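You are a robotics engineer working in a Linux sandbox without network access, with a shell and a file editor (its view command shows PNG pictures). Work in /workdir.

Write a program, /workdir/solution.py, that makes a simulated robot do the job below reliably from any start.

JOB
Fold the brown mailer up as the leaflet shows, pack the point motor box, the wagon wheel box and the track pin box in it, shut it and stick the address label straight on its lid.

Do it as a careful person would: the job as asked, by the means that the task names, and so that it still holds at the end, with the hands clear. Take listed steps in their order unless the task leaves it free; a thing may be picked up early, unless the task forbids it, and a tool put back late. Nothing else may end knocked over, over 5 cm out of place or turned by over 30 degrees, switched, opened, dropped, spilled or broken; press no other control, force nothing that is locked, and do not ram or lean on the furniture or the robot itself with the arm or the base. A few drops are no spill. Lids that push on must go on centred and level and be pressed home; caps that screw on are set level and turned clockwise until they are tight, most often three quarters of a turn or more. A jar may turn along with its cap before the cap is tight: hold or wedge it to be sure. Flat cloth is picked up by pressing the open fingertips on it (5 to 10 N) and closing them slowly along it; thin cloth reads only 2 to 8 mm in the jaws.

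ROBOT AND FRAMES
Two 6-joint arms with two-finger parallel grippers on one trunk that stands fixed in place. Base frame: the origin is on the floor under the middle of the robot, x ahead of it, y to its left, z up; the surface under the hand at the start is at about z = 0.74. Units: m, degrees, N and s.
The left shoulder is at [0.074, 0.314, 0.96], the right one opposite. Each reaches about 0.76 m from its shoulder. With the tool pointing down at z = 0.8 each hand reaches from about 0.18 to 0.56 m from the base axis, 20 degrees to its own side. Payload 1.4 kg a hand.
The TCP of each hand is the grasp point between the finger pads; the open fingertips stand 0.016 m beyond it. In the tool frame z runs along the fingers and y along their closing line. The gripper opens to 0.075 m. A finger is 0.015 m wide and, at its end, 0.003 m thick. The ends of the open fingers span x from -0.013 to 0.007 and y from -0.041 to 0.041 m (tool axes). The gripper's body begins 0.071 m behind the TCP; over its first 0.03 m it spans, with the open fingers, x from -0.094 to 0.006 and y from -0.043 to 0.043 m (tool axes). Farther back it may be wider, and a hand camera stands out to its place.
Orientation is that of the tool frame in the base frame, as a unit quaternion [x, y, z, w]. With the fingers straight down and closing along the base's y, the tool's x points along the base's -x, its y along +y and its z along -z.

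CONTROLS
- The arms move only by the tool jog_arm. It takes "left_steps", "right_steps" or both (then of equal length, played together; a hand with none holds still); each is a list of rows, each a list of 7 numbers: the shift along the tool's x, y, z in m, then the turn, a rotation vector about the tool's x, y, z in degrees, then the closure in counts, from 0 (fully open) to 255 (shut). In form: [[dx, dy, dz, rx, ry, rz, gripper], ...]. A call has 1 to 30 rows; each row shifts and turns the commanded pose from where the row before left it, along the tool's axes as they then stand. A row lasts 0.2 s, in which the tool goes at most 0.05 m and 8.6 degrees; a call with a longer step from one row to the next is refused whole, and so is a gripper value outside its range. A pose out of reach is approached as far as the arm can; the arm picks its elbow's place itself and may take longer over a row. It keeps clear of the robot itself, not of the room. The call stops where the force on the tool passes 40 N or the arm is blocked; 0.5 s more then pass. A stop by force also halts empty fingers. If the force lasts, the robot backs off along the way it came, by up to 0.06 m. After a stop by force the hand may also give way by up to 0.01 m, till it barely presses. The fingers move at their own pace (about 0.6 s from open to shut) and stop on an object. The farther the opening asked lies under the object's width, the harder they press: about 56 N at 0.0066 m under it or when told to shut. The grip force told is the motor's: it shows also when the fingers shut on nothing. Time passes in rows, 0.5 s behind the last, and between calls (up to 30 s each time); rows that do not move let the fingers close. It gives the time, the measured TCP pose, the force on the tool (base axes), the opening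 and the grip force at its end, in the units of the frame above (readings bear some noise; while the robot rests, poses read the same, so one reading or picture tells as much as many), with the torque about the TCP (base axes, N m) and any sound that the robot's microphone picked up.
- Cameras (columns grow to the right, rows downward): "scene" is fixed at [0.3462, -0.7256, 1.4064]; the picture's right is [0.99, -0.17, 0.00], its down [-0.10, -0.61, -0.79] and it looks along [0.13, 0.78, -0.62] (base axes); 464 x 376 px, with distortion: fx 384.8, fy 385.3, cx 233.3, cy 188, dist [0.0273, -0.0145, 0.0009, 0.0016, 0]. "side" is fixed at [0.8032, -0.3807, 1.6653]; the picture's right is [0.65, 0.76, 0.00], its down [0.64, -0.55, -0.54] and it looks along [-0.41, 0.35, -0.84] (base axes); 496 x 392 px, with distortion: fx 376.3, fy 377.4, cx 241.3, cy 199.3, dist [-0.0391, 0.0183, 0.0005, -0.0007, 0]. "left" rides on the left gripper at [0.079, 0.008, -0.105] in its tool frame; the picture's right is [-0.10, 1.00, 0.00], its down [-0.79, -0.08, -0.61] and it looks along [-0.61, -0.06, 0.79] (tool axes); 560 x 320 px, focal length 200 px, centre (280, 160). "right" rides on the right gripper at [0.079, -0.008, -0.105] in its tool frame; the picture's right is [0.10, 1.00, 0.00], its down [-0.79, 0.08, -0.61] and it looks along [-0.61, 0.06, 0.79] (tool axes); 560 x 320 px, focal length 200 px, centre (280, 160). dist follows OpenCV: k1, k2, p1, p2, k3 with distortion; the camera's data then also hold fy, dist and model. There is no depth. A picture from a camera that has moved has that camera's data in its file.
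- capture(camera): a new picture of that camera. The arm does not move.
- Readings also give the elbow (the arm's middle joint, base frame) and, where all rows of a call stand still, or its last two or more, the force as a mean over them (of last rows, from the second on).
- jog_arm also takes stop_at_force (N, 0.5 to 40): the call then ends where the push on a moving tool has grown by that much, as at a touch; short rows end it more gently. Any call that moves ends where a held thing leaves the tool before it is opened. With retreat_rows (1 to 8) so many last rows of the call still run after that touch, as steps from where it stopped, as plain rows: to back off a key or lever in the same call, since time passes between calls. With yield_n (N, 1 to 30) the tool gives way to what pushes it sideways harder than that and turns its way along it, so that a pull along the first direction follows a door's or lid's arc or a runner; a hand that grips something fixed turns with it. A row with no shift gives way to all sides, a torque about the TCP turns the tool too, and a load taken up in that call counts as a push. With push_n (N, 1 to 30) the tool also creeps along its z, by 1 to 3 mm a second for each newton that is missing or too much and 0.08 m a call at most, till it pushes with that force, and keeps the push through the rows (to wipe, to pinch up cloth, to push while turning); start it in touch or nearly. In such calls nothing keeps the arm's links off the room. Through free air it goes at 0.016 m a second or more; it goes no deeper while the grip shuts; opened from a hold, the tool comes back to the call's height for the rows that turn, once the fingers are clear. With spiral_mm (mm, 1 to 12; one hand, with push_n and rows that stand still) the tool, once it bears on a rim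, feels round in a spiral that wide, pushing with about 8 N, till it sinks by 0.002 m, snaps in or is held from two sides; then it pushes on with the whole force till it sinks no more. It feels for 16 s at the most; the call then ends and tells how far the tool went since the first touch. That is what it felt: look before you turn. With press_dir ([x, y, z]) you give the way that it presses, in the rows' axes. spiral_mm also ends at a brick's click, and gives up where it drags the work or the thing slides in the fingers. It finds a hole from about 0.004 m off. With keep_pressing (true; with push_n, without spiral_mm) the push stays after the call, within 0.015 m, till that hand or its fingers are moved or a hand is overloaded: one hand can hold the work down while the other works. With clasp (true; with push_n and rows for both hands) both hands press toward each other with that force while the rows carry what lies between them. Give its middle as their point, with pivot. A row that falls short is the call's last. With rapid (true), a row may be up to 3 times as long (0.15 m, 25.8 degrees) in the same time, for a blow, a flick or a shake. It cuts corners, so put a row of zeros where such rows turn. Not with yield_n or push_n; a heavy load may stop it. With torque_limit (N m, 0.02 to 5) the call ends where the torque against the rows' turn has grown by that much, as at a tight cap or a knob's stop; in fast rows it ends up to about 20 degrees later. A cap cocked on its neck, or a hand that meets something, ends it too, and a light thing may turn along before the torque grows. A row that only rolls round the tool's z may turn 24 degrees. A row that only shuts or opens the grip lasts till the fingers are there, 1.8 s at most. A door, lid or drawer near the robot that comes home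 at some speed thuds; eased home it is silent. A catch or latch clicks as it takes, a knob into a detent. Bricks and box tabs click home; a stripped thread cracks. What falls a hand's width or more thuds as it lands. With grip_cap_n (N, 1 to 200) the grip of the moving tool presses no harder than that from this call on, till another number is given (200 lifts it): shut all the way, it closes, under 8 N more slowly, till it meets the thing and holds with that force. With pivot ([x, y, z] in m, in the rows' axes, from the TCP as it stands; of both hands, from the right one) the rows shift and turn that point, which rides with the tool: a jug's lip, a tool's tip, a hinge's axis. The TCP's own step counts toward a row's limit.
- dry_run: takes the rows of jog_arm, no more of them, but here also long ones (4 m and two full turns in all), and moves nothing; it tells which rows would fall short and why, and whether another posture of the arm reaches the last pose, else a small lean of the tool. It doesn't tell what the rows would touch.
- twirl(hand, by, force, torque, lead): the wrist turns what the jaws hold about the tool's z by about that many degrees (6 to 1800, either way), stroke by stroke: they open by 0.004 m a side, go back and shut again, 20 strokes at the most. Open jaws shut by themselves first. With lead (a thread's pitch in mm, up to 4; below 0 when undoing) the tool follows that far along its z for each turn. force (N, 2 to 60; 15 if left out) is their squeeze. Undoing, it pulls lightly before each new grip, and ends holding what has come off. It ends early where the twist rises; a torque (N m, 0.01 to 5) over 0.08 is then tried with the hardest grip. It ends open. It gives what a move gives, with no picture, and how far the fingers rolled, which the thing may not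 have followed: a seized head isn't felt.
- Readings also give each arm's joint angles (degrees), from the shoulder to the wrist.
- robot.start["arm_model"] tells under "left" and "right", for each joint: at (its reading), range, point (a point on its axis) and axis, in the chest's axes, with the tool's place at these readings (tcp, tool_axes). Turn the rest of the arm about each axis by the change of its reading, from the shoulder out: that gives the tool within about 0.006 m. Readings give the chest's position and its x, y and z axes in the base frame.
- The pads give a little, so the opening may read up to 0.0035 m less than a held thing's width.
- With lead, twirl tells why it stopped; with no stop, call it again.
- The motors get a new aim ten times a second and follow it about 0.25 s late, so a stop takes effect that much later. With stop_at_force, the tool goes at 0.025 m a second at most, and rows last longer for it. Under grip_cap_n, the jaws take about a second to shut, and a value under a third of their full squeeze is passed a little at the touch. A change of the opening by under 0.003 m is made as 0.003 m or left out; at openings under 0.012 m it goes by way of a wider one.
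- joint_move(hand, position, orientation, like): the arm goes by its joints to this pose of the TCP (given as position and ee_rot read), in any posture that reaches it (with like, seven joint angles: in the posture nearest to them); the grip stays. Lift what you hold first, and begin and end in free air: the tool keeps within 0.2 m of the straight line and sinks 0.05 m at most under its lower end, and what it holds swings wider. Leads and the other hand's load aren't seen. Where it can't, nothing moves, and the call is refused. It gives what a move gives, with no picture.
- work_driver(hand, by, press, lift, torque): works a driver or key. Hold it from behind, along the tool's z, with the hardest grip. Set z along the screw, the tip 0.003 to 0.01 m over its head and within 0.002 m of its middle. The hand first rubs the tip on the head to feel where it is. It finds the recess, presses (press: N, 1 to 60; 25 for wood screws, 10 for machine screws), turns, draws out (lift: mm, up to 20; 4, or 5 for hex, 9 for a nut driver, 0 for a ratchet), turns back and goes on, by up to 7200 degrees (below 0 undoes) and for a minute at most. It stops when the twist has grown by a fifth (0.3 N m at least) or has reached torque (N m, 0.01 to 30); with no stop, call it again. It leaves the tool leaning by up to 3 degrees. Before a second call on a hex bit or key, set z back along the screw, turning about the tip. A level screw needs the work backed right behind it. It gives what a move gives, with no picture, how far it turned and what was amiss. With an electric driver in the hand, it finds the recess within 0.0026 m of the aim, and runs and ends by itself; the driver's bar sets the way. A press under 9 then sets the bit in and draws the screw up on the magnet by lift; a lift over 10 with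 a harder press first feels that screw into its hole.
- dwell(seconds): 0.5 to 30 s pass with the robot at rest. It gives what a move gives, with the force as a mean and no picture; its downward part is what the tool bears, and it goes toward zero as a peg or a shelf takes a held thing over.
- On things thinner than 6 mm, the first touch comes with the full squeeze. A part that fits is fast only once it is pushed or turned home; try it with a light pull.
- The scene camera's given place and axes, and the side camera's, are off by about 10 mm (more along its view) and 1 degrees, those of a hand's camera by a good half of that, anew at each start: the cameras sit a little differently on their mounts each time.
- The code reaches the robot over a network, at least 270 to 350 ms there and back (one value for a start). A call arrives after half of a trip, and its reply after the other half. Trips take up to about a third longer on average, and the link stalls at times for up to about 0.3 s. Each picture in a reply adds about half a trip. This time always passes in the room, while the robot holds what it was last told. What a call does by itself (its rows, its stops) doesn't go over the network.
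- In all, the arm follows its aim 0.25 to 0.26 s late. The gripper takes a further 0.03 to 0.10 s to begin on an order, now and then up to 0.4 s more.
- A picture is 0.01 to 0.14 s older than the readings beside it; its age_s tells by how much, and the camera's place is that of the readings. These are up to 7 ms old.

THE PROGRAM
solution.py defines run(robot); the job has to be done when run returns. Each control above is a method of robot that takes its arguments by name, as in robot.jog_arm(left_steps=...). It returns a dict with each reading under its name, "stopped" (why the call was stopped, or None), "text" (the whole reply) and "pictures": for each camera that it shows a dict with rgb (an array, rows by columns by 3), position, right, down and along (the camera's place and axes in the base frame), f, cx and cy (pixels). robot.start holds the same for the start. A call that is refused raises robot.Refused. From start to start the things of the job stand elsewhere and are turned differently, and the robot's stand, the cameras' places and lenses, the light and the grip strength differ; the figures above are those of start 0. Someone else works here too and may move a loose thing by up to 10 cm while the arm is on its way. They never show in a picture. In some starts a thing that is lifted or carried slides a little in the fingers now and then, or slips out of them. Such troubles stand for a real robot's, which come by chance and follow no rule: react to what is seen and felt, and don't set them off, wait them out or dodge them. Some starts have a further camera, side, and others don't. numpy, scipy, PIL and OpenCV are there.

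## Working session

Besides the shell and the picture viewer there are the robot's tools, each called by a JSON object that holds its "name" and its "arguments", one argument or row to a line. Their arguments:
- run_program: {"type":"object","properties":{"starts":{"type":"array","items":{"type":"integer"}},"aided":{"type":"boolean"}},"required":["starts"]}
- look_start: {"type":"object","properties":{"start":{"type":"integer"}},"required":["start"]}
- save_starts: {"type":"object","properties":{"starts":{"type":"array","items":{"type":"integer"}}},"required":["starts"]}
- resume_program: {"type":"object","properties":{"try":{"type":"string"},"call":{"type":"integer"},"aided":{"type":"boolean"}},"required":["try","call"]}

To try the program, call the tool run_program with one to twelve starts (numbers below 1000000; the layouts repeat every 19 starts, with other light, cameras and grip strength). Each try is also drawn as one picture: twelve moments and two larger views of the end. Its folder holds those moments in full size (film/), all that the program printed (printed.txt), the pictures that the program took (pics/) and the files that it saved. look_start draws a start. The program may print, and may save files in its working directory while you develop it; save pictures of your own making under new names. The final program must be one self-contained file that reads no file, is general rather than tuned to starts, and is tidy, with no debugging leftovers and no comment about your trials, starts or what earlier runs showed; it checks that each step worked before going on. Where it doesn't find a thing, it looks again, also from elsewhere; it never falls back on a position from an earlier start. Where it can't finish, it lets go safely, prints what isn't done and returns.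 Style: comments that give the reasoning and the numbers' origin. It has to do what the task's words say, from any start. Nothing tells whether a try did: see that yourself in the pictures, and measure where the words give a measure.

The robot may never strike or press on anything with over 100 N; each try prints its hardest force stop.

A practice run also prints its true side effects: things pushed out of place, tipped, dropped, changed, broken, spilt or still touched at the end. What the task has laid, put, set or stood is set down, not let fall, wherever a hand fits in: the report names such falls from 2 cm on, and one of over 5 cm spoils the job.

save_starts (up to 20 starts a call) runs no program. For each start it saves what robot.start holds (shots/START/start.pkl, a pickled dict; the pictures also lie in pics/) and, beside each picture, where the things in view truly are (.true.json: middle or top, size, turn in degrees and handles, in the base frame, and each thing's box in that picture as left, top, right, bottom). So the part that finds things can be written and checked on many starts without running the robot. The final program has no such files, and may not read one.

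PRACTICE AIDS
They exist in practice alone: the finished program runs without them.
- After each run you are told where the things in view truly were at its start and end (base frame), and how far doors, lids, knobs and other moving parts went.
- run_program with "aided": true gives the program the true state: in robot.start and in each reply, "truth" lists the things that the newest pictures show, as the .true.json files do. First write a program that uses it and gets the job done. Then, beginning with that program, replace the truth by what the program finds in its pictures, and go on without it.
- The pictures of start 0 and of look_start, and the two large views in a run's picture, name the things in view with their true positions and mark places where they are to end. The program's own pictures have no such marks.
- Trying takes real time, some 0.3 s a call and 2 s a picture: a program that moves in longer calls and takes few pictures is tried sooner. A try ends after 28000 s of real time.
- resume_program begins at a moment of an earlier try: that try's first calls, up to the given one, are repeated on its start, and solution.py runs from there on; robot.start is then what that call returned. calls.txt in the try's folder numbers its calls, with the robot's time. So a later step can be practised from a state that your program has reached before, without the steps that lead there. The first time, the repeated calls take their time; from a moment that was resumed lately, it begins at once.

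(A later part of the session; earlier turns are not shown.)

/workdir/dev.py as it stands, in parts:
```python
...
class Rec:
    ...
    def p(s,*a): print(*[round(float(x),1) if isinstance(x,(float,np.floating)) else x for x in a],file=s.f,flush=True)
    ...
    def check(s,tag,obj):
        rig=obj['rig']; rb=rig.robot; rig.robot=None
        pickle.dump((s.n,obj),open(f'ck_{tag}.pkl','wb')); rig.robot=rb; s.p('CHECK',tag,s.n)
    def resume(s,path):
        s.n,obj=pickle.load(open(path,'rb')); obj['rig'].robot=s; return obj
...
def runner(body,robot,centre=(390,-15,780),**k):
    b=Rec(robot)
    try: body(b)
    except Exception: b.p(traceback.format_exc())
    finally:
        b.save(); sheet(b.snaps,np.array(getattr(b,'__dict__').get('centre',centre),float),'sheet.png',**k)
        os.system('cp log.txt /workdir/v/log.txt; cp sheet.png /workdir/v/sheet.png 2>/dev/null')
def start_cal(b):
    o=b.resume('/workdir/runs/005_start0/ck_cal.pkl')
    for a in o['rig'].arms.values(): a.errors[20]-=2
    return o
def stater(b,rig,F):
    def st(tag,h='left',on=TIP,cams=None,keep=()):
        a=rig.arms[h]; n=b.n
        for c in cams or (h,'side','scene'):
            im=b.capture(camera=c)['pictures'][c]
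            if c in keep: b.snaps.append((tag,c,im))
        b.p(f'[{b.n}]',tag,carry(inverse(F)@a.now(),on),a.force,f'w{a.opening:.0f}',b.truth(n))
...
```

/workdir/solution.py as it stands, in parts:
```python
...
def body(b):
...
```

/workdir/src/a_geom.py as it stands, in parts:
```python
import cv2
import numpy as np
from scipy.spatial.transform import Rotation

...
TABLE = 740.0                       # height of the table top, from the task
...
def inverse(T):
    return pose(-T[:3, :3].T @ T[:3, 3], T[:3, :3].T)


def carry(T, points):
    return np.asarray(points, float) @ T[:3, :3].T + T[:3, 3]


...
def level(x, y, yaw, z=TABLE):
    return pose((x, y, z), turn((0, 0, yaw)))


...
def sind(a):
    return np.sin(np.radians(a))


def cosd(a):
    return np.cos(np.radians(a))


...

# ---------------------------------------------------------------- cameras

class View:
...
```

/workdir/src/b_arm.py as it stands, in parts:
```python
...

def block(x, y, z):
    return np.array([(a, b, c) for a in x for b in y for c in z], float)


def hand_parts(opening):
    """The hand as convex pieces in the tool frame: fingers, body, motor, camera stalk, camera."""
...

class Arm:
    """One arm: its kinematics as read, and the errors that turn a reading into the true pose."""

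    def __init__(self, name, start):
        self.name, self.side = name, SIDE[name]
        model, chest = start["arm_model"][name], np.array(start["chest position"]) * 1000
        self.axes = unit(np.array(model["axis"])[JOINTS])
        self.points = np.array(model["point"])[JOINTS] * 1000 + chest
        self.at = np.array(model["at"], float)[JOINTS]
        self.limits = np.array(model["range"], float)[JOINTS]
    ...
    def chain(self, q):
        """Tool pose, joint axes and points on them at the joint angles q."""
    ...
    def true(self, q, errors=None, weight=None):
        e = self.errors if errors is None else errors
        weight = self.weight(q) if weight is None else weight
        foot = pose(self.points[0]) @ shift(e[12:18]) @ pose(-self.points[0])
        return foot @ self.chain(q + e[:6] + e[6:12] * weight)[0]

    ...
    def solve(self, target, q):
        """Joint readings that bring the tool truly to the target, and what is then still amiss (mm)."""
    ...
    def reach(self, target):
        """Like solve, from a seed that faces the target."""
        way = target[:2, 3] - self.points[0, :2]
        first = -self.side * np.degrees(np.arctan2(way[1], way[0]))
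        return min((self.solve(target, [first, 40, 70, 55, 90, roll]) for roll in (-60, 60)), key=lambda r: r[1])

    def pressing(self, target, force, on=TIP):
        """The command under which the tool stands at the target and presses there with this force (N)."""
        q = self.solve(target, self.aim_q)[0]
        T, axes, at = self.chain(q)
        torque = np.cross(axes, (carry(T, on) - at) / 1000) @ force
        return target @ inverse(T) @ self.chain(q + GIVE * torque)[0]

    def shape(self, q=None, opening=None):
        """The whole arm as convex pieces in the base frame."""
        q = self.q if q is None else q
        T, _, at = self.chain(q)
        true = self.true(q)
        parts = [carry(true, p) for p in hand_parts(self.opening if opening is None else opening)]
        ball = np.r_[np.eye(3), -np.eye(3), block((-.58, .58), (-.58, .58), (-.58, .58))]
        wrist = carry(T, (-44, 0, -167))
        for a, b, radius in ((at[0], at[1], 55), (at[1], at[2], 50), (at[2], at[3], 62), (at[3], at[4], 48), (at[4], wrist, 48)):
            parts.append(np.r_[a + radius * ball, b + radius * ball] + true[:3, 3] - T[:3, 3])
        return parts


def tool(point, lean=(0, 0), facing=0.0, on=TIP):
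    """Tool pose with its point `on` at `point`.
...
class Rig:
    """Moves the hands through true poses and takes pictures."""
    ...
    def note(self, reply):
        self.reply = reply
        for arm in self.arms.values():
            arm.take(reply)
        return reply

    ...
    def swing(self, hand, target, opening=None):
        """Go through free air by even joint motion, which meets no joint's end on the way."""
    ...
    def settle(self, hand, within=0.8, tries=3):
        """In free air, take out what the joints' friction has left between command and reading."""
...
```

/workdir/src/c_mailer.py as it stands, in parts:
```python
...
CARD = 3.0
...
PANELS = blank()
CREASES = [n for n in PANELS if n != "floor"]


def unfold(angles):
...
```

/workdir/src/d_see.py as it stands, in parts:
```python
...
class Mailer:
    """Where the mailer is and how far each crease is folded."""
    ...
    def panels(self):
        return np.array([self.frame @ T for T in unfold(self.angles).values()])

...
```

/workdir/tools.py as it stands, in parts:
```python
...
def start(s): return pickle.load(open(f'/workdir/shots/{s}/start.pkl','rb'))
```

```bash
cd /workdir; sed 's/LFear=20//; s/RBear=3//; s/M=.*//' v/log.txt
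```

```text
[185] top105 0 1 [-85.9 -85.7  32.8] [-2.3 -1.9  0.8] w70 RFear=98  LBear=20 
[187]   off [ -84.4 -121.6   13.1] [-1.3  0.7  1.3] w70 RFear=50   
[199] top105 0 6 [-84.9 -85.4  34.7] [-1.2 -0.9 -0.2] w70 RFear=98  LBear=20 
[201]   off [ -84.3 -120.1   13.5] [-0.4 -0.2  1.4] w70 RFear=57   
[204] top105 1 1 [-85.6 -84.   33.5] [-0.7 -1.4  0.5] w70 RFear=101  LBear=20 
[206]   off [ -85.4 -121.    13.9] [-0.6 -0.3  1.3] w70 RFear=59   
[210] top105 2 1 [-85.  -83.9  33.4] [-0.1 -1.1  1.1] w70 RFear=102  LBear=20 
[212]   off [ -85.6 -120.1   14.2] [0.4 0.4 0.6] w70 RFear=59   
[218] top105 4 1 [-85.5 -83.8  33. ] [-0.1 -1.   0.1] w70 RFear=103  LBear=20 
[220]   off [ -84.2 -121.4   13.8] [ 0.1 -0.2  1.3] w70 RFear=60   
   STOP 222 stopped in row 2 (right hand): the force on the tool passed its limit at 42 N (the readings are from after the
   STOP 223 stopped in row 10 (right hand): the force on the tool passed its limit at 43 N (the readings are from after th
[224] top140 0 1 [ -88.1 -100.1   43.9] [ 2.  -6.8 15. ] w2 RFear=67   
   STOP 225 stopped in row 3 (right hand): the force on the tool passed its limit at 46 N (the readings are from after the
[226]   off [-88.5 -99.   44.6] [ 0.5 -4.3  9.6] w2 RFear=68   
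   STOP 227 stopped in row 4 (right hand): the force on the tool passed its limit at 40 N (the readings are from after the
[228] top170 0 1 [ -89.2 -106.3   40.3] [ 3.3 -4.1  5.7] w2 RFear=56   
   STOP 229 stopped in row 3 (right hand): the force on the tool passed its limit at 42 N (the readings are from after the
[230]   off [-90.6 -98.   41.4] [ 1.7 -3.6  4.5] w2 RFear=59   
   STOP 231 stopped in row 12 (right hand): the force on the tool passed its limit at 48 N (the readings are from after th
[232] top195 0 1 [-92.3 -89.9  44. ] [ 1. -5. 14.] w2 RFear=68   
   STOP 233 stopped in row 3 (right hand): the force on the tool passed its limit at 48 N (the readings are from after the
[234]   off [-92.3 -89.3  44.4] [ 2.  -4.   9.4] w2 RFear=69   
   STOP 235 stopped in row 13 (right hand): the force on the tool passed its limit at 44 N (the readings are from after th
[237] top195 1 1 [-93.8 -88.8  43.5] [ 1.6 -5.9 13.6] w2 RFear=67   
   STOP 238 stopped in row 3 (right hand): the force on the tool passed its limit at 59 N (the readings are from after the
[239]   off [-95.3 -87.1  44. ] [ 1.5 -3.4  7.7] w2 RFear=68   
[241]   later [-95.3 -87.2  43.9] [ 1.3 -3.5  8.6] w2 RFear=67   
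```

```bash
cd /workdir
python - <<'E'
s=open('/workdir/src/a_geom.py').read()
s=s.replace("from scipy.spatial.transform import Rotation","from scipy.spatial import ConvexHull\nfrom scipy.spatial.transform import Rotation")
s=s.replace("import cv2\n","from functools import cache\n\nimport cv2\n",1)
s=s.replace('''# ---------------------------------------------------------------- cameras
''','''# ---------------------------------------------------------------- solids

def block(x, y, z):
    return np.array([(a, b, c) for a in x for b in y for c in z], float)


class Solid:
    """Convex pieces, kept as their faces' planes and as points along their edges."""

    def __init__(self, pieces, spacing=7.0):
        self.pieces, planes, points = pieces, [], []
        for piece in pieces:
            hull = ConvexHull(piece)
            planes.append(np.unique(hull.equations.round(4), axis=0))
            for face, plane, others in zip(hull.simplices, hull.equations, hull.neighbors):
                for k in range(3):
                    a, b = face[k - 1], face[k - 2]
                    if plane[:3] @ hull.equations[others[k], :3] < 0.99:
                        a, b = piece[min(a, b)], piece[max(a, b)]
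                        points.append(np.linspace(a, b, 2 + int(np.linalg.norm(b - a) / spacing)))
        self.planes, self.firsts = np.vstack(planes), np.cumsum([0] + [len(p) for p in planes[:-1]])
        self.points = np.unique(np.vstack(points).round(1), axis=0)
        self.middle = (self.points.min(0) + self.points.max(0)) / 2
        self.radius = np.linalg.norm(self.points - self.middle, axis=1).max()

    def distance(self, points):
        """A lower bound on each point's distance, exact in front of a face; below zero inside."""
        return np.maximum.reduceat(self.planes[:, :3] @ points.T + self.planes[:, 3:], self.firsts).min(0)


def clearance(a, A, b, B):
    """Room between the solids a and b at the poses A and B."""
    T = inverse(B) @ A
    far = np.linalg.norm(carry(T, a.middle) - b.middle) - a.radius - b.radius
    if far > 25:
        return far
    return min(b.distance(carry(T, a.points)).min(), a.distance(carry(inverse(T), b.points)).min())


# ---------------------------------------------------------------- cameras
''')
open('/workdir/src/a_geom.py','w').write(s)
s=open('/workdir/src/b_arm.py').read()
s=s.replace('''def block(x, y, z):
    return np.array([(a, b, c) for a in x for b in y for c in z], float)


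''','')
s=s.replace('''class Arm:
''','''@cache
def hand_solids(opening):
    """Fingers and the rest of the hand; openings come in whole mm."""
    parts = hand_parts(opening)
    return Solid(parts[:6]), Solid(parts[6:], 12)


class Arm:
''')
s=s.replace('''    def shape(self, q=None''','''    def links(self, q):
        """The links from the shoulder to the wrist as a string of balls: their middles and radii."""
        T, _, at = self.chain(q)
        ends = [*at[1:5], carry(T, (-44, 0, -167))]
        return (np.vstack([np.linspace(a, b, n) for a, b, n in zip(ends, ends[1:], (8, 9, 3, 3))]),
                np.repeat([45, 52, 42, 40], (8, 9, 3, 3)))

    def shape(self, q=None''')
open('/workdir/src/b_arm.py','w').write(s)
s=open('/workdir/src/c_mailer.py').read()
s=s.replace('''CREASES = [n for n in PANELS if n != "floor"]
''','''CREASES = [n for n in PANELS if n != "floor"]
SLABS = {n: Solid([np.array([(*p, z) for p in panel[3] for z in (0, CARD)])]) for n, panel in PANELS.items()}
''')
open('/workdir/src/c_mailer.py','w').write(s)
E
cat >> dev.py <<'E'
SHELF=Solid([block((-100,170),(-430,430),(850,880))],25)
def room(arm,q,op,M=None,other=None,things=()):
    """clearances by name; other=(arm,q,op)"""
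    T=arm.true(q); fing,body=hand_solids(int(round(op))); c,r=arm.links(q); out={}
    out['table']=min(carry(T,body.points)[:,2].min(),(c[:,2]-r).min())-TABLE
    out['ftable']=carry(T,fing.points)[:,2].min()-TABLE
    sol=[('shelf',SHELF,np.eye(4))]+list(things)
    if M is not None: sol+=[(n,SLABS[n],P) for n,P in zip(PANELS,M.panels())]
    for n,s,P in sol:
        k=8 if n=='shelf' else 0
        out['f:'+n]=clearance(fing,T,s,P); out[n]=min(clearance(body,T,s,P),(s.distance(carry(inverse(P),c[k:]))-r[k:]).min())
    if other:
        a2,q2,op2=other; T2=a2.true(q2); s2=hand_solids(int(round(op2))); c2,r2=a2.links(q2)
        out['other']=min(*[clearance(a,T,b,T2) for a in (fing,body) for b in s2],(np.linalg.norm(c[:,None]-c2,axis=2)-r[:,None]-r2).min(),
            *[(b.distance(carry(inverse(T2),c))-r).min() for b in s2],*[(b.distance(carry(inverse(T),c2))-r2).min() for b in (fing,body)])
    return out
def report(tag,arm,T,op,M=None,other=None,things=(),lim=12,q0=None):
    q,miss=arm.reach(T) if q0 is None else arm.solve(T,q0)
    r=room(arm,q,op,M,other,things)
    print(tag,f'miss {miss:.0f}' if miss>1 else '',np.round(q).astype(int),' '.join(f'{k}={v:.0f}' for k,v in sorted(r.items(),key=lambda x:x[1]) if v<lim))
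    return q
def offline():
    class R: start=pickle.load(open('/workdir/shots/0/start.pkl','rb'))
    return Rig(R)
E
cat > t10.py <<'E'
from dev import *
rig=offline(); L,R=rig.arms['left'],rig.arms['right']; F=level(381,-15,1)
hq=report('hold',R,F@tool((30,-10,3),(0,35),0),0,Mailer(F)); oth=(R,hq,0)
ON=np.array([3,-20,16.])
t=time.time()
for a,r,l in ((0,73,(10,0)),(30,73,(15,0)),(55,73,(20,0)),(30,62,(25,-10)),(60,55,(30,-15)),(90,55,(25,-20)),(120,55,(20,-25)),(150,55,(15,-25))):
    report(a,L,F@tool((-56.5-r*cosd(a)-1.5*sind(a),25,1.5+r*sind(a)-1.5*cosd(a)),l,-90,ON),40,Mailer(F,{'front':a}),oth)
print(time.time()-t)
E
python t10.py
```

```text
hold  [23 51 93 21 58 27] f:floor=-1 ftable=2 f:back=10
0  [ 62  40 105  30  99 -27] ftable=-0 f:front=0 other=11
30  [ 63  34 105  34 103 -27] f:front=0 other=10
55  [ 62  31 104  35 108 -28] f:front=0
30  [ 64  26 122  11 108 -28] f:front=-1
60  [ 61  22 127   3 109 -32] f:front=-1
90  [ 54  21 125   3  98 -38] other=-1 f:front=-0
120  [ 46  24 121   3  88 -42] f:front=-1 other=1
150  [ 42  31 114   7  82 -45] other=-8 f:front=-1
0.06956744194030762
```

```bash
cd /workdir; cat > solution.py <<'E'
import sys; sys.path.insert(0,'/workdir')
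from dev import *
def body(b):
    o=start_cal(b); rig=o['rig']; M=o['M']; F=M.frame; st=stater(b,rig,F); L,R=rig.arms['left'],rig.arms['right']
    T=lambda z:F@tool((30,-45,z),(0,35),0)
    rig.swing('right',T(60),0); rig.go('right',T(12)); rig.go('right',R.pressing(T(5),-UP*22),speed=30); st('hold','right',cams=('right',))
    h='left'; ON=np.array([3,-20,16.]); r=72.6
    P=lambda x,z,l=(10,0): F@tool((x,25,z),l,-90,ON)
    W=lambda T,fx,fz: L.pressing(T,F[:3,:3]@(fx,0,fz),ON)
    rig.swing(h,P(-135,70),40); rig.go(h,P(-135,10)); rig.settle(h)
    rig.go(h,W(P(-135,1),0,-4),speed=20,on=ON); st('down',h,on=ON,cams=(h,))
    z0=carry(inverse(F)@L.now(),ON)[2]+0.1*L.force[2]
    rig.go(h,W(P(-56.5-r,z0),8,-3.5),speed=30,on=ON); st('in',h,on=ON,cams=(h,))
    def A(a,f=6.5,t=1): return W(P(-56.5-r*cosd(a),z0+r*sind(a)),f*cosd(a)+t*sind(a),-f*sind(a)+t*cosd(a))
    rig.go(h,A(3,f=8),speed=10,on=ON)
    for a in (15,35,55):
        rig.go(h,A(a-10),A(a),speed=30,on=ON); st(f'a{a}',h,on=ON,cams=(h,))
    rig.go(h,P(-110,85),on=ON); st('off',h,on=ON,cams=(h,),keep=(h,))
    def B(a,r=55): return P(-56.5-r*cosd(a)-1.5*sind(a),1.5+r*sind(a)-1.5*cosd(a),(np.interp(a,(30,60,150),(30,30,15)),np.interp(a,(0,150),(-10,-25))))
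    rig.go(h,P(-140,60,(20,-5)),P(-140,8,(30,-10)),B(8),on=ON,speed=60); st('under',h,on=ON,cams=(h,),keep=(h,))
    b.check('under',o)
    for top in (90,130,150,165,180):
        if rig.go(h,*[B(a) for a in range(top%10+20,top+1,10)],on=ON,speed=60): break
        rig.note(b.dwell(seconds=1)); st(f'top{top}',h,on=ON,cams=(h,'side'),keep=(h,'side') if top in(130,180) else ())
        rig.go(h,*[B(a) for a in range(top,20,-10)],on=ON,speed=80); st('  off',h,on=ON,cams=(h,))
    st('end',h,on=ON,keep=(h,'side'))
    b.check('front',o)
def run(robot): runner(body,robot)
E
```

```text
(no output)
```

{"name": "resume_program", "arguments": {
  "try": "005_start0",
  "call": 88,
  "aided": true
}}

```text
start 0: the program ran to its end; ended at 209 s after 57 calls; force stops 0; side effects: parcel is still touched; picture: runs/017_start0/film.png
truly, at the start (base frame, m): brown mailer middle [0.381, -0.015, 0.741], turned -89.0 degrees; point motor box middle [0.573, 0.393, 0.754], turned -5.0 degrees; brown mailer inside top [0.385, -0.015, 0.743], turned -89.0 degrees; wagon wheel box middle [0.565, 0.311, 0.754], turned -5.0 degrees; track pin box middle [0.557, 0.229, 0.754], turned -5.0 degrees; address label middle [0.507, -0.368, 0.815], turned -97.0 degrees; brown mailer right front ear middle [0.291, -0.131, 0.741], turned to -0.0 degrees (shut 90.0, open 0.0); brown mailer front wall middle [0.288, -0.016, 0.741], turned to 0.0 degrees (shut 90.0, open 0.0); brown mailer right outer wall middle [0.382, -0.145, 0.741], turned to -0.0 degrees (shut 90.0, open 0.0); brown mailer right wall top middle [0.383, -0.185, 0.741], turned to 0.0 degrees (shut 90.0, open 0.0); brown mailer right inner wall middle [0.383, -0.224, 0.741], turned to 0.0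 degrees (shut 90.0, open 0.0); brown mailer right back ear middle [0.474, -0.13, 0.741], turned to 0.0 degrees (shut 90.0, open 0.0); brown mailer back wall middle [0.474, -0.014, 0.741], turned to -0.0 degrees (shut 90.0, open 0.0); brown mailer left front ear middle [0.288, 0.099, 0.741], turned to -0.0 degrees (shut 90.0, open 0.0); brown mailer left outer wall middle [0.38, 0.115, 0.741], turned to -0.0 degrees (shut 90.0, open 0.0); brown mailer left back ear middle [0.472, 0.101, 0.741], turned to 0.0 degrees (shut 90.0, open 0.0)
truly, at the end (base frame, m): brown mailer middle [0.382, -0.014, 0.741], turned -90.0 degrees; point motor box middle [0.573, 0.393, 0.754], turned -5.0 degrees; brown mailer inside top [0.386, -0.014, 0.743], turned -90.0 degrees; wagon wheel box middle [0.565, 0.311, 0.754], turned -5.0 degrees; track pin box middle [0.557, 0.229, 0.754], turned -5.0 degrees; address label middle [0.507, -0.368, 0.815], turned -97.0 degrees; brown mailer front wall middle [0.29, -0.014, 0.742], turned to 0.0 degrees (shut 90.0, open 0.0); brown mailer right outer wall middle [0.382, -0.144, 0.742], turned to 0.0 degrees (shut 90.0, open 0.0); brown mailer right back ear middle [0.474, -0.129, 0.742], turned to 0.0 degrees (shut 90.0, open 0.0); brown mailer back wall middle [0.475, -0.014, 0.741], turned to 0.0 degrees (shut 90.0, open 0.0); brown mailer left front ear middle [0.291, 0.101, 0.742], turned to 0.0 degrees (shut 90.0, open 0.0); brown mailer right wall top middle [0.382, -0.184, 0.742], turned to -0.0 degrees (shut 90.0, open 0.0); brown mailer right front ear middle [0.29, -0.129, 0.742], turned to 0.0 degrees (shut 90.0, open 0.0); brown mailer left outer wall middle [0.383, 0.116, 0.742], turned to 0.2 degrees (shut 90.0, open 0.0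); brown mailer right inner wall middle [0.382, -0.223, 0.742], turned to -0.0 degrees (shut 90.0, open 0.0); brown mailer right lid wing middle [0.566, -0.124, 0.741], turned to 0.0 degrees (shut 90.0, open 0.0)
truly, parts that move: brown mailer right front ear turns from 90 (shut) to 0 (open) degrees: -0 at the start, -0 to -0 on the way, 0 at the end; brown mailer front wall turns from 90 (shut) to 0 (open) degrees: 0 at the start, 0 to 2.4 on the way, 0 at the end; brown mailer right outer wall turns from 90 (shut) to 0 (open) degrees: -0 at the start, -0 to -0 on the way, 0 at the end; brown mailer right wall top turns from 90 (shut) to 0 (open) degrees: 0 at the start, 0 to 0 on the way, -0 at the end; brown mailer right inner wall turns from 90 (shut) to 0 (open) degrees: 0 at the start, 0 to 0 on the way, -0 at the end; brown mailer right back ear turns from 90 (shut) to 0 (open) degrees: 0 at the start, 0 to 0 on the way, 0 at the end; brown mailer back wall turns from 90 (shut) to 0 (open) degrees: -0 at the start, -0 to -0 on the way, 0 at the end; brown mailer left front ear turns from 90 (shut) to 0 (open) degrees: -0 at the start, -0 to -0 on the way, 0 at the end
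```

```bash
cd /workdir; cat v/log.txt
```

```text
[92] hold [ 26.5 -48.8   1.3] [ 0.9 -3.7 18.2] w0 M=[381, -15, 741],1,t0
[99] down [-134.9   25.6    1.1] [-0.7  1.4  5.4] w40 M=[381, -15, 741],1,t0
[101] in [-126.3   26.2    1.8] [-5.3  1.3  0.7] w40 M=[382, -15, 741],0,t0
[104] a15 [-114.3   25.    20.8] [ 0.9 -0.6 -0.8] w40 M=[382, -14, 741],0,t0
[106] a35 [-103.2   21.5   42.8] [ 0.3 -0.2 -1.5] w40 M=[382, -14, 741],0,t0
[108] a55 [-88.6  22.5  58.6] [-1.   0.4 -1. ] w40 M=[382, -14, 741],0,t0
[110] off [-109.1   26.    83.9] [-1.1  0.5 -0.5] w40 M=[382, -14, 741],0,t0
[112] under [-109.8   25.1    9.3] [0.8 0.2 0.7] w40 M=[382, -14, 741],0,t0
CHECK under 112
[116] top90 [-56.8  24.8  56.8] [-0.4  0.6  0.2] w40 M=[382, -14, 741],0,t0
[118]   off [-104.7   25.9   27.3] [0.  1.  1.2] w40 M=[382, -14, 741],0,t0
[122] top130 [-20.4  25.1  45.3] [-0.7  0.8  0.2] w40 M=[382, -14, 741],0,t0
[124]   off [-103.4   24.2   28.4] [-0.3 -0.3  0.1] w40 M=[382, -14, 741],0,t0
[128] top150 [-7.5 25.5 31.4] [-0.4  0.4  0.1] w40 M=[382, -14, 741],0,t0
[130]   off [-103.9   25.6   27.3] [0.  0.4 1.8] w40 M=[382, -14, 741],0,t0
[134] top165 [-3.4 25.4 17.7] [-0.4  0.1  0.2] w40 M=[382, -14, 741],0,t0
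[136]   off [-106.6   26.3   23.9] [ 0.4  1.1 -0.1] w40 M=[382, -14, 741],0,t0
[140] top180 [-1.8 26.3  5.2] [-3.4  3.   7.7] w40 M=[382, -14, 741],0,t0
[142]   off [-104.3   24.8   28. ] [-0.7 -0.2  0.4] w40 M=[382, -14, 741],0,t0
[145] end [-104.3   24.8   28. ] [-0.7 -0.2  0.4] w40 M=[382, -14, 741],0,t0
CHECK front 145
```

View /workdir/v/sheet.png

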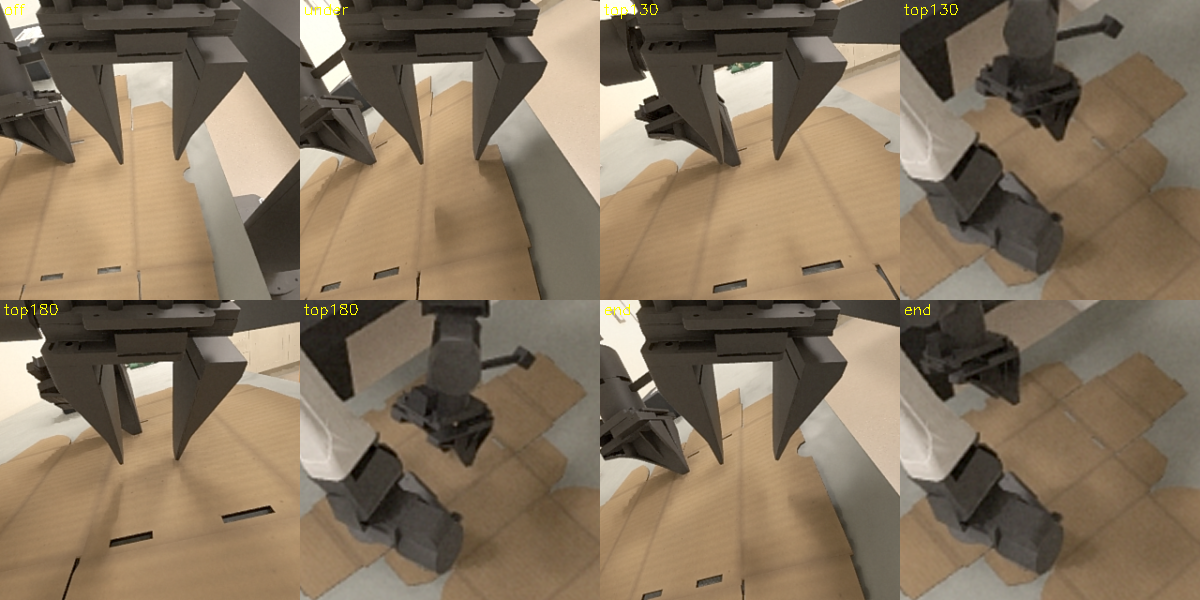

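```bash
cd /workdir; cat > solution.py <<'E'
import sys; sys.path.insert(0,'/workdir')
from dev import *
def body(b):
    o=start_cal(b); rig=o['rig']; M=o['M']; F=M.frame; st=stater(b,rig,F); L,R=rig.arms['left'],rig.arms['right']
    T=lambda z:F@tool((30,-20,z),(0,35),0)
    rig.swing('right',T(60),0); rig.go('right',T(12)); rig.go('right',R.pressing(T(5),-UP*30),speed=30); st('hold','right',cams=('right',))
    h='left'; ON=np.array([3,-20,16.]); r=72.6
    W=lambda T,fx,fz: L.pressing(T,F[:3,:3]@(fx,0,fz),ON)
    rig.swing(h,F@tool((-135,25,70),(10,0),-90,ON),40)
    def s():
        b.capture(camera='left'); p=carry(inverse(F)@L.now(),ON)
        return f"({p[0]:.1f},{p[2]:.1f}|{L.force[0]:.0f},{L.force[2]:.0f}|{b.T['front wall']['now']:.1f})"
    for down,f,lean in ((3.5,8,10),(7,8,10),(7,13,10),(7,13,4),(7,13,20),(7,18,10)):
        P=lambda x,z: F@tool((x,25,z),(lean,0),-90,ON)
        rig.go(h,P(-134,25)); rig.go(h,P(-134,10)); rig.settle(h)
        rig.go(h,W(P(-134,1),0,-4),speed=20,on=ON); out=[s()]
        z0=carry(inverse(F)@L.now(),ON)[2]+0.1*L.force[2]
        rig.go(h,W(P(-56.5-r,z0),f,-down),speed=30,on=ON); out.append(s())
        for z in (0,2,4,7,11):
            rig.go(h,W(P(-56.5-r,z0+z),f,0),speed=10,on=ON); out.append(s())
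        rig.go(h,P(-136,14),on=ON)
        b.p(down,f,lean,*out)
    st('end')
def run(robot): runner(body,robot)
E
```

```text
(no output)
```

{"name": "resume_program", "arguments": {
  "try": "005_start0",
  "call": 88,
  "aided": true
}}

```text
start 0: the program ran to its end; ended at 248 s after 124 calls; force stops 0; side effects: parcel is still touched; picture: runs/018_start0/film.png
truly, at the start (base frame, m): brown mailer middle [0.381, -0.015, 0.741], turned -89.0 degrees; point motor box middle [0.573, 0.393, 0.754], turned -5.0 degrees; brown mailer inside top [0.385, -0.015, 0.743], turned -89.0 degrees; wagon wheel box middle [0.565, 0.311, 0.754], turned -5.0 degrees; track pin box middle [0.557, 0.229, 0.754], turned -5.0 degrees; address label middle [0.507, -0.368, 0.815], turned -97.0 degrees; brown mailer right front ear middle [0.291, -0.131, 0.741], turned to -0.0 degrees (shut 90.0, open 0.0); brown mailer front wall middle [0.288, -0.016, 0.741], turned to 0.0 degrees (shut 90.0, open 0.0); brown mailer right outer wall middle [0.382, -0.145, 0.741], turned to -0.0 degrees (shut 90.0, open 0.0); brown mailer right wall top middle [0.383, -0.185, 0.741], turned to 0.0 degrees (shut 90.0, open 0.0); brown mailer right inner wall middle [0.383, -0.224, 0.741], turned to 0.0 degrees (shut 90.0, open 0.0); brown mailer right back ear middle [0.474, -0.13, 0.741], turned to 0.0 degrees (shut 90.0, open 0.0); brown mailer back wall middle [0.474, -0.014, 0.741], turned to -0.0 degrees (shut 90.0, open 0.0); brown mailer left front ear middle [0.288, 0.099, 0.741], turned to -0.0 degrees (shut 90.0, open 0.0); brown mailer left outer wall middle [0.38, 0.115, 0.741], turned to -0.0 degrees (shut 90.0, open 0.0); brown mailer left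 back ear middle [0.472, 0.101, 0.741], turned to 0.0 degrees (shut 90.0, open 0.0)
truly, at the end (base frame, m): brown mailer middle [0.387, -0.013, 0.741], turned -92.0 degrees; point motor box middle [0.573, 0.393, 0.754], turned -5.0 degrees; brown mailer inside top [0.391, -0.013, 0.743], turned -92.0 degrees; wagon wheel box middle [0.565, 0.311, 0.754], turned -5.0 degrees; track pin box middle [0.557, 0.229, 0.754], turned -5.0 degrees; address label middle [0.507, -0.368, 0.815], turned -97.0 degrees; brown mailer front wall middle [0.294, -0.01, 0.742], turned to -0.0 degrees (shut 90.0, open 0.0); brown mailer back wall middle [0.48, -0.016, 0.741], turned to 0.0 degrees (shut 90.0, open 0.0); brown mailer right outer wall middle [0.383, -0.143, 0.742], turned to 0.6 degrees (shut 90.0, open 0.0); brown mailer right back ear middle [0.475, -0.131, 0.742], turned to 0.0 degrees (shut 90.0, open 0.0); brown mailer left front ear middle [0.299, 0.105, 0.742], turned to 0.0 degrees (shut 90.0, open 0.0); brown mailer right front ear middle [0.292, -0.125, 0.742], turned to 0.0 degrees (shut 90.0, open 0.0); brown mailer right wall top middle [0.382, -0.183, 0.742], turned to -0.1 degrees (shut 90.0, open 0.0); brown mailer lid middle [0.571, -0.019, 0.742], turned to -0.0 degrees (shut 90.0, open 0.0); brown mailer left back ear middle [0.482, 0.099, 0.742], turned to 0.1 degrees (shut 90.0, open 0.0); brown mailer left outer wall middle [0.391, 0.117, 0.742], turned to 0.2 degrees (shut 90.0, open 0.0)
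truly, parts that move: brown mailer right front ear turns from 90 (shut) to 0 (open) degrees: -0 at the start, -0 to -0 on the way, 0 at the end; brown mailer front wall turns from 90 (shut) to 0 (open) degrees: 0 at the start, 0 to 8.5 on the way, -0 at the end; brown mailer right outer wall turns from 90 (shut) to 0 (open) degrees: -0 at the start, -0 to 0.6 on the way, 0.6 at the end; brown mailer right wall top turns from 90 (shut) to 0 (open) degrees: 0 at the start, -0.1 to 0 on the way, -0.1 at the end; brown mailer right inner wall turns from 90 (shut) to 0 (open) degrees: 0 at the start, 0 to 0 on the way, -0 at the end; brown mailer right back ear turns from 90 (shut) to 0 (open) degrees: 0 at the start, 0 to 0 on the way, 0 at the end; brown mailer back wall turns from 90 (shut) to 0 (open) degrees: -0 at the start, -0 to -0 on the way, 0 at the end; brown mailer left front ear turns from 90 (shut) to 0 (open) degrees: -0 at the start, -0 to -0 on the way, 0 at the end
```

```bash
cd /workdir; cat v/log.txt
```

```text
[92] hold [ 24.7 -24.5   0.3] [ 0.6 -4.2 24.4] w0 M=[381, -15, 741],1,t0
3.5 8 10 (-133.8,1.2|0,4|0.0) (-126.8,1.7|-6,1|-0.0) (-126.7,2.3|-4,-1|0.3) (-126.9,3.2|-4,0|0.8) (-127.2,5.0|-3,-0|2.2) (-127.1,7.8|-3,-2|4.2) (-126.3,11.4|-5,-2|7.5)
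7 8 10 (-133.0,0.9|1,7|-0.0) (-127.5,1.3|-5,7|-0.0) (-127.4,1.6|-5,1|0.0) (-127.2,2.0|-3,-0|0.0) (-126.7,2.9|-5,-1|0.5) (-127.2,6.1|-4,-2|3.1) (-126.9,9.7|-4,-1|6.0)
7 13 10 (-135.3,0.9|-1,5|0.2) (-126.2,1.2|-9,6|0.1) (-125.9,1.7|-7,1|0.1) (-125.6,2.1|-7,-1|0.1) (-125.5,2.8|-7,-1|0.5) (-125.7,6.6|-6,-2|3.2) (-125.5,9.6|-6,-1|5.9)
7 13 4 (-134.3,1.4|0,1|0.2) (-124.2,1.6|-6,3|-0.0) (-123.9,2.9|-6,-1|0.8) (-123.5,4.2|-8,-3|1.6) (-123.6,5.6|-6,-2|2.7) (-123.3,8.7|-6,-1|5.3) (-123.1,13.0|-6,-3|8.5)
7 13 20 (-133.5,1.2|-1,8|-0.0) (-124.2,2.1|-8,7|-0.0) (-123.8,2.8|-7,0|0.2) (-123.8,3.6|-7,-1|0.5) (-123.7,4.9|-7,-1|1.4) (-123.7,8.4|-7,-2|4.1) (-123.3,11.7|-6,-2|6.6)
7 18 10 (-135.5,0.9|-0,5|0.0) (-121.3,1.9|-10,2|-0.0) (-119.8,2.4|-10,0|0.3) (-119.2,3.6|-8,-1|0.8) (-119.1,5.0|-8,-1|1.9) (-118.8,8.0|-8,-1|4.1) (-118.7,12.0|-7,-2|7.4)
[212] end [-115.4   26.5   17.2] [-0.8  0.8  0.6] w40 M=[387, -13, 741],-2,t0
```

```bash
cd /workdir; python - <<'E'
s=open('runs/017_start0/solution.py').read()
s=s.replace("T=lambda z:F@tool((30,-45,z),(0,35),0)","T=lambda z:F@tool((35,-5,z),(0,35),0)").replace("R.pressing(T(5),-UP*22)","R.pressing(T(5),np.array([-4,0,-28]))")
s=s.replace("F@tool((x,25,z),l,-90,ON)","F@tool((x,Y,z),l,-90,ON)").replace("r=72.6","r=72.6; Y=20")
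s=s.replace("8,-3.5)","12,-6)").replace("def A(a,f=6.5,t=1)","def A(a,f=12,t=1)").replace("rig.go(h,A(3,f=8),speed=10,on=ON)","rig.go(h,A(0),A(5),speed=8,on=ON)")
s=s.replace("rig.go(h,A(a-10),A(a),speed=30,on=ON)","rig.go(h,A(a-10),A(a),speed=20,on=ON)")
s=s.replace("    def B(a","    Y=60\n    def B(a")
open('solution.py','w').write(s)
E
```

```text
(no output)
```

{"name": "resume_program", "arguments": {
  "try": "005_start0",
  "call": 88,
  "aided": true
}}

```text
start 0: the program ran to its end; ended at 211 s after 56 calls; force stops 0; side effects: parcel is still touched; picture: runs/019_start0/film.png
truly, at the start (base frame, m): brown mailer middle [0.381, -0.015, 0.741], turned -89.0 degrees; point motor box middle [0.573, 0.393, 0.754], turned -5.0 degrees; brown mailer inside top [0.385, -0.015, 0.743], turned -89.0 degrees; wagon wheel box middle [0.565, 0.311, 0.754], turned -5.0 degrees; track pin box middle [0.557, 0.229, 0.754], turned -5.0 degrees; address label middle [0.507, -0.368, 0.815], turned -97.0 degrees; brown mailer right front ear middle [0.291, -0.131, 0.741], turned to -0.0 degrees (shut 90.0, open 0.0); brown mailer front wall middle [0.288, -0.016, 0.741], turned to 0.0 degrees (shut 90.0, open 0.0); brown mailer right outer wall middle [0.382, -0.145, 0.741], turned to -0.0 degrees (shut 90.0, open 0.0); brown mailer right wall top middle [0.383, -0.185, 0.741], turned to 0.0 degrees (shut 90.0, open 0.0); brown mailer right inner wall middle [0.383, -0.224, 0.741], turned to 0.0 degrees (shut 90.0, open 0.0); brown mailer right back ear middle [0.474, -0.13, 0.741], turned to 0.0 degrees (shut 90.0, open 0.0); brown mailer back wall middle [0.474, -0.014, 0.741], turned to -0.0 degrees (shut 90.0, open 0.0); brown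 mailer left front ear middle [0.288, 0.099, 0.741], turned to -0.0 degrees (shut 90.0, open 0.0); brown mailer left outer wall middle [0.38, 0.115, 0.741], turned to -0.0 degrees (shut 90.0, open 0.0); brown mailer left back ear middle [0.472, 0.101, 0.741], turned to 0.0 degrees (shut 90.0, open 0.0)
truly, at the end (base frame, m): brown mailer middle [0.383, -0.014, 0.741], turned -91.0 degrees; point motor box middle [0.573, 0.393, 0.754], turned -5.0 degrees; brown mailer inside top [0.387, -0.014, 0.743], turned -91.0 degrees; wagon wheel box middle [0.565, 0.311, 0.754], turned -5.0 degrees; track pin box middle [0.557, 0.229, 0.754], turned -5.0 degrees; address label middle [0.507, -0.368, 0.815], turned -97.0 degrees; brown mailer back wall middle [0.476, -0.015, 0.741], turned to 0.0 degrees (shut 90.0, open 0.0); brown mailer left front ear middle [0.293, 0.103, 0.745], turned to 0.0 degrees (shut 90.0, open 0.0); brown mailer front wall middle [0.29, -0.012, 0.746], turned to 6.5 degrees (shut 90.0, open 0.0); brown mailer right back ear middle [0.473, -0.13, 0.742], turned to 0.0 degrees (shut 90.0, open 0.0); brown mailer right outer wall middle [0.381, -0.143, 0.742], turned to 0.4 degrees (shut 90.0, open 0.0); brown mailer left outer wall middle [0.384, 0.116, 0.742], turned to 0.2 degrees (shut 90.0, open 0.0); brown mailer left back ear middle [0.476, 0.1, 0.742], turned to 0.2 degrees (shut 90.0, open 0.0); brown mailer lid middle [0.567, -0.016, 0.742], turned to -0.0 degrees (shut 90.0, open 0.0); brown mailer left wall top middle [0.385, 0.156, 0.742], turned to -0.1 degrees (shut 90.0, open 0.0); brown mailer right wall top middle [0.38, -0.183, 0.742], turned to -0.1 degrees (shut 90.0, open 0.0)
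truly, parts that move: brown mailer right front ear turns from 90 (shut) to 0 (open) degrees: -0 at the start, -0 to -0 on the way, 0 at the end; brown mailer front wall turns from 90 (shut) to 0 (open) degrees: 0 at the start, 0 to 10.6 on the way, 6.5 at the end; brown mailer right outer wall turns from 90 (shut) to 0 (open) degrees: -0 at the start, -0 to 0.4 on the way, 0.4 at the end; brown mailer right wall top turns from 90 (shut) to 0 (open) degrees: 0 at the start, -0.1 to 0 on the way, -0.1 at the end; brown mailer right inner wall turns from 90 (shut) to 0 (open) degrees: 0 at the start, 0 to 0 on the way, -0 at the end; brown mailer right back ear turns from 90 (shut) to 0 (open) degrees: 0 at the start, 0 to 0 on the way, 0 at the end; brown mailer back wall turns from 90 (shut) to 0 (open) degrees: -0 at the start, -0 to -0 on the way, 0 at the end; brown mailer left front ear turns from 90 (shut) to 0 (open) degrees: -0 at the start, -0 to -0 on the way, 0 at the end
```

```bash
cd /workdir; cat v/log.txt
```

```text
[92] hold [ 24.4 -10.2  -0.3] [ 3.1 -4.  22.6] w0 M=[381, -15, 741],1,t0
[98] down [-136.    19.6    1. ] [-0.1  0.1  4.1] w40 M=[381, -15, 741],1,t0
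[100] in [-126.4   20.5    1.2] [-8.2  0.5  5.9] w40 M=[381, -15, 741],1,t0
[103] a15 [-124.8   20.5   16.3] [-7.3  0.  -1.9] w41 Fwall=11 M=[381, -15, 742],0,t0
[105] a35 [-95.   15.7  41.3] [ 0.6 -1.3 -0.2] w40 Fwall=4 M=[381, -15, 741],0,t0
[107] a55 [-81.7  15.1  57.6] [-0.2  0.1  0.8] w40 Fwall=4 M=[381, -15, 741],0,t0
[109] off [-109.4   21.2   81.1] [0.1 0.5 0.3] w40 Fwall=4 M=[381, -15, 741],0,t0
[111] under [-127.1   62.6    2.1] [-12.1   1.2  12.2] w40 M=[381, -15, 741],0,t0
CHECK under 111
[115] top90 [-56.6  59.8  57.3] [-0.6  0.6  0.2] w40 Fwall=7 M=[383, -14, 741],-1,t0
[117]   off [-104.8   60.3   26.4] [ 0.1  1.  -0.2] w40 Fwall=7 M=[383, -14, 741],-1,t0
[121] top130 [-19.9  60.3  44.9] [-0.7  0.6  0.3] w40 Fwall=7 M=[383, -14, 741],-1,t0
[123]   off [-104.3   60.1   27. ] [-0.3 -0.1  0.5] w40 Fwall=7 M=[383, -14, 741],-1,t0
[127] top150 [-8.6 60.4 29.4] [-0.9  0.5  0.3] w40 Fwall=6 M=[383, -14, 741],-1,t0
[129]   off [-104.6   60.9   26.4] [0.4 0.8 1.3] w40 Fwall=6 M=[383, -14, 741],-1,t0
[133] top165 [-3.5 61.7 16. ] [-0.9  0.4  0.2] w40 Fwall=6 M=[383, -14, 741],-1,t0
[135]   off [-107.    60.4   22. ] [-1.2  0.5  0.7] w40 Fwall=6 M=[383, -14, 741],-1,t0
[139] top180 [-2.4 62.1  4.8] [-3.6  2.6  8. ] w40 Fwall=6 M=[383, -14, 741],-1,t0
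[141]   off [-105.7   60.7   26.8] [-0.1  0.1  0.3] w40 Fwall=6 M=[383, -14, 741],-1,t0
[144] end [-105.7   60.7   26.8] [-0.1  0.1  0.3] w40 Fwall=6 M=[383, -14, 741],-1,t0
CHECK front 144
```

View /workdir/v/sheet.png

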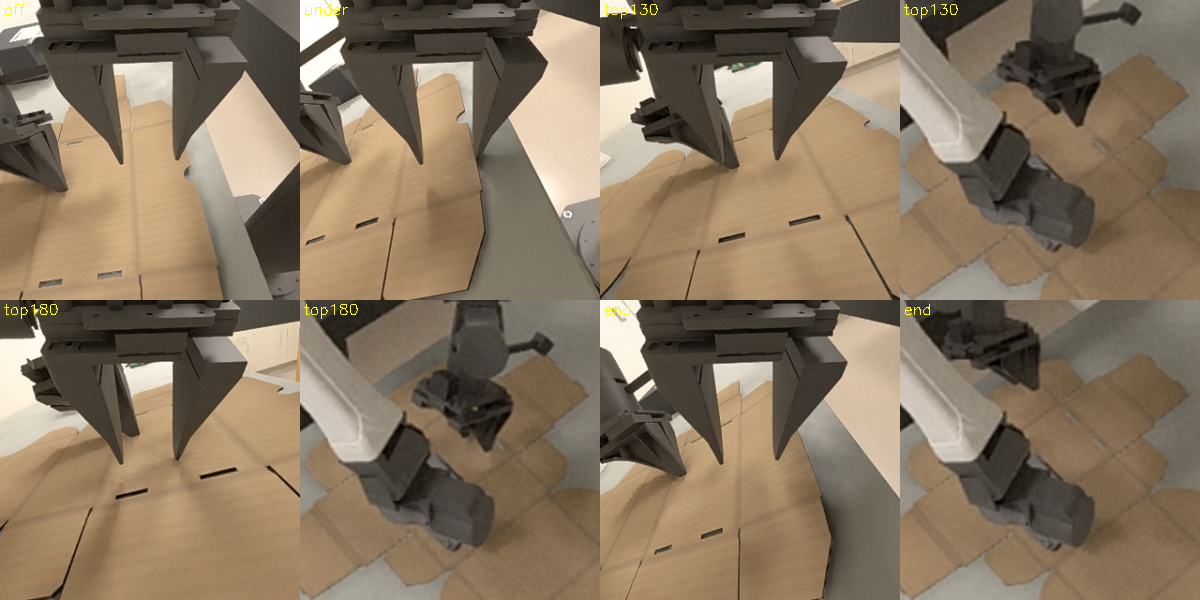

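```bash
cd /workdir; cat > solution.py <<'E'
import sys; sys.path.insert(0,'/workdir')
from dev import *
def body(b):
    o=b.resume('/workdir/runs/019_start0/ck_front.pkl'); rig=o['rig']; M=o['M']; F=M.frame@level(2,1,-2,0); st=stater(b,rig,F); L,R=rig.arms['left'],rig.arms['right']
    h='left'; ON=np.array([3,-20,16.]); r=72.6; Y=55
    P=lambda x,z,l=(30,0): F@tool((x,Y,z),l,-90,ON)
    W=lambda T,fx,fz: L.pressing(T,F[:3,:3]@(fx,0,fz),ON)
    rig.go(h,P(-138,40),P(-138,10),on=ON); rig.settle(h)
    rig.go(h,W(P(-138,1),0,-4),speed=20,on=ON); st('down',h,on=ON,cams=(h,))
    z0=carry(inverse(F)@L.now(),ON)[2]+0.1*L.force[2]
    rig.go(h,W(P(-56.5-r+4,z0),5,-2),speed=30,on=ON); st('in',h,on=ON,cams=(h,))
    def B(a):
        r=np.interp(a,(0,20,40,60),(66,63,57,55))
        T=P(-56.5-r*cosd(a)-1.5*sind(a),1.5+r*sind(a)-1.5*cosd(a),(np.interp(a,(0,20,60,150),(30,35,30,15)),np.interp(a,(0,150),(0,-25))))
        f=1+a/60
        return W(T,f*sind(a),f*cosd(a))
    for a in (10,20,30):
        rig.go(h,B(a-5),B(a),speed=25,on=ON); st(f'a{a}',h,on=ON,cams=(h,))
    for top in (90,130,150,165,180):
        if rig.go(h,*[B(a) for a in range(top%10+30,top+1,10)],on=ON,speed=60): break
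        rig.note(b.dwell(seconds=1)); st(f'top{top}',h,on=ON,cams=(h,),keep=(h,) if top in(130,180) else ())
        rig.go(h,*[B(a) for a in range(top,20,-10)],on=ON,speed=80); st('  off',h,on=ON,cams=(h,))
    st('end',h,on=ON,keep=(h,'side'))
    b.check('front',o)
def run(robot): runner(body,robot)
E
```

```text
(no output)
```

{"name": "resume_program", "arguments": {
  "try": "019_start0",
  "call": 144,
  "aided": true
}}

```text
start 0: the program ran to its end; ended at 268 s after 38 calls; force stops 1, the hardest at 44 N; side effects: parcel is still touched; parcel front is still touched; picture: runs/020_start0/film.png
truly, at the start (base frame, m): brown mailer middle [0.381, -0.015, 0.741], turned -89.0 degrees; point motor box middle [0.573, 0.393, 0.754], turned -5.0 degrees; brown mailer inside top [0.385, -0.015, 0.743], turned -89.0 degrees; wagon wheel box middle [0.565, 0.311, 0.754], turned -5.0 degrees; track pin box middle [0.557, 0.229, 0.754], turned -5.0 degrees; address label middle [0.507, -0.368, 0.815], turned -97.0 degrees; brown mailer right front ear middle [0.291, -0.131, 0.741], turned to -0.0 degrees (shut 90.0, open 0.0); brown mailer front wall middle [0.288, -0.016, 0.741], turned to 0.0 degrees (shut 90.0, open 0.0); brown mailer right outer wall middle [0.382, -0.145, 0.741], turned to -0.0 degrees (shut 90.0, open 0.0); brown mailer right wall top middle [0.383, -0.185, 0.741], turned to 0.0 degrees (shut 90.0, open 0.0); brown mailer right inner wall middle [0.383, -0.224, 0.741], turned to 0.0 degrees (shut 90.0, open 0.0); brown mailer right back ear middle [0.474, -0.13, 0.741], turned to 0.0 degrees (shut 90.0, open 0.0); brown mailer back wall middle [0.474, -0.014, 0.741], turned to -0.0 degrees (shut 90.0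, open 0.0); brown mailer left front ear middle [0.288, 0.099, 0.741], turned to -0.0 degrees (shut 90.0, open 0.0); brown mailer left outer wall middle [0.38, 0.115, 0.741], turned to -0.0 degrees (shut 90.0, open 0.0); brown mailer left back ear middle [0.472, 0.101, 0.741], turned to 0.0 degrees (shut 90.0, open 0.0)
truly, at the end (base frame, m): brown mailer middle [0.383, -0.013, 0.741], turned -91.0 degrees; point motor box middle [0.573, 0.393, 0.754], turned -5.0 degrees; brown mailer inside top [0.387, -0.013, 0.743], turned -91.0 degrees; wagon wheel box middle [0.565, 0.311, 0.754], turned -5.0 degrees; track pin box middle [0.557, 0.229, 0.754], turned -5.0 degrees; address label middle [0.507, -0.368, 0.815], turned -97.0 degrees; brown mailer front wall middle [0.36, -0.012, 0.754], turned to 159.2 degrees (shut 90.0, open 0.0); brown mailer left front ear middle [0.353, 0.085, 0.777], turned to -73.1 degrees (shut 90.0, open 0.0); brown mailer back wall middle [0.476, -0.015, 0.742], turned to 0.0 degrees (shut 90.0, open 0.0); brown mailer left outer wall middle [0.385, 0.117, 0.742], turned to 0.1 degrees (shut 90.0, open 0.0); brown mailer right front ear middle [0.349, -0.109, 0.777], turned to -73.1 degrees (shut 90.0, open 0.0); brown mailer left back ear middle [0.477, 0.101, 0.742], turned to 0.2 degrees (shut 90.0, open 0.0); brown mailer right back ear middle [0.472, -0.13, 0.742], turned to 0.0 degrees (shut 90.0, open 0.0); brown mailer right outer wall middle [0.38, -0.143, 0.742], turned to 0.1 degrees (shut 90.0, open 0.0); brown mailer left wall top middle [0.386, 0.157, 0.742], turned to -0.1 degrees (shut 90.0, open 0.0); brown mailer lid middle [0.567, -0.016, 0.742], turned to -0.0 degrees (shut 90.0, open 0.0)
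truly, parts that move: brown mailer right front ear turns from 90 (shut) to 0 (open) degrees: -0 at the start, -76.1 to -0 on the way, -73.1 at the end; brown mailer front wall turns from 90 (shut) to 0 (open) degrees: 0 at the start, 0 to 160.3 on the way, 159.2 at the end; brown mailer right outer wall turns from 90 (shut) to 0 (open) degrees: -0 at the start, -0 to 0.4 on the way, 0.1 at the end; brown mailer right wall top turns from 90 (shut) to 0 (open) degrees: 0 at the start, -0.1 to 0 on the way, -0 at the end; brown mailer right inner wall turns from 90 (shut) to 0 (open) degrees: 0 at the start, 0 to 0 on the way, -0 at the end; brown mailer right back ear turns from 90 (shut) to 0 (open) degrees: 0 at the start, 0 to 0 on the way, 0 at the end; brown mailer back wall turns from 90 (shut) to 0 (open) degrees: -0 at the start, -0 to 0.5 on the way, 0 at the end; brown mailer left front ear turns from 90 (shut) to 0 (open) degrees: -0 at the start, -76.1 to -0 on the way, -73.1 at the end
```

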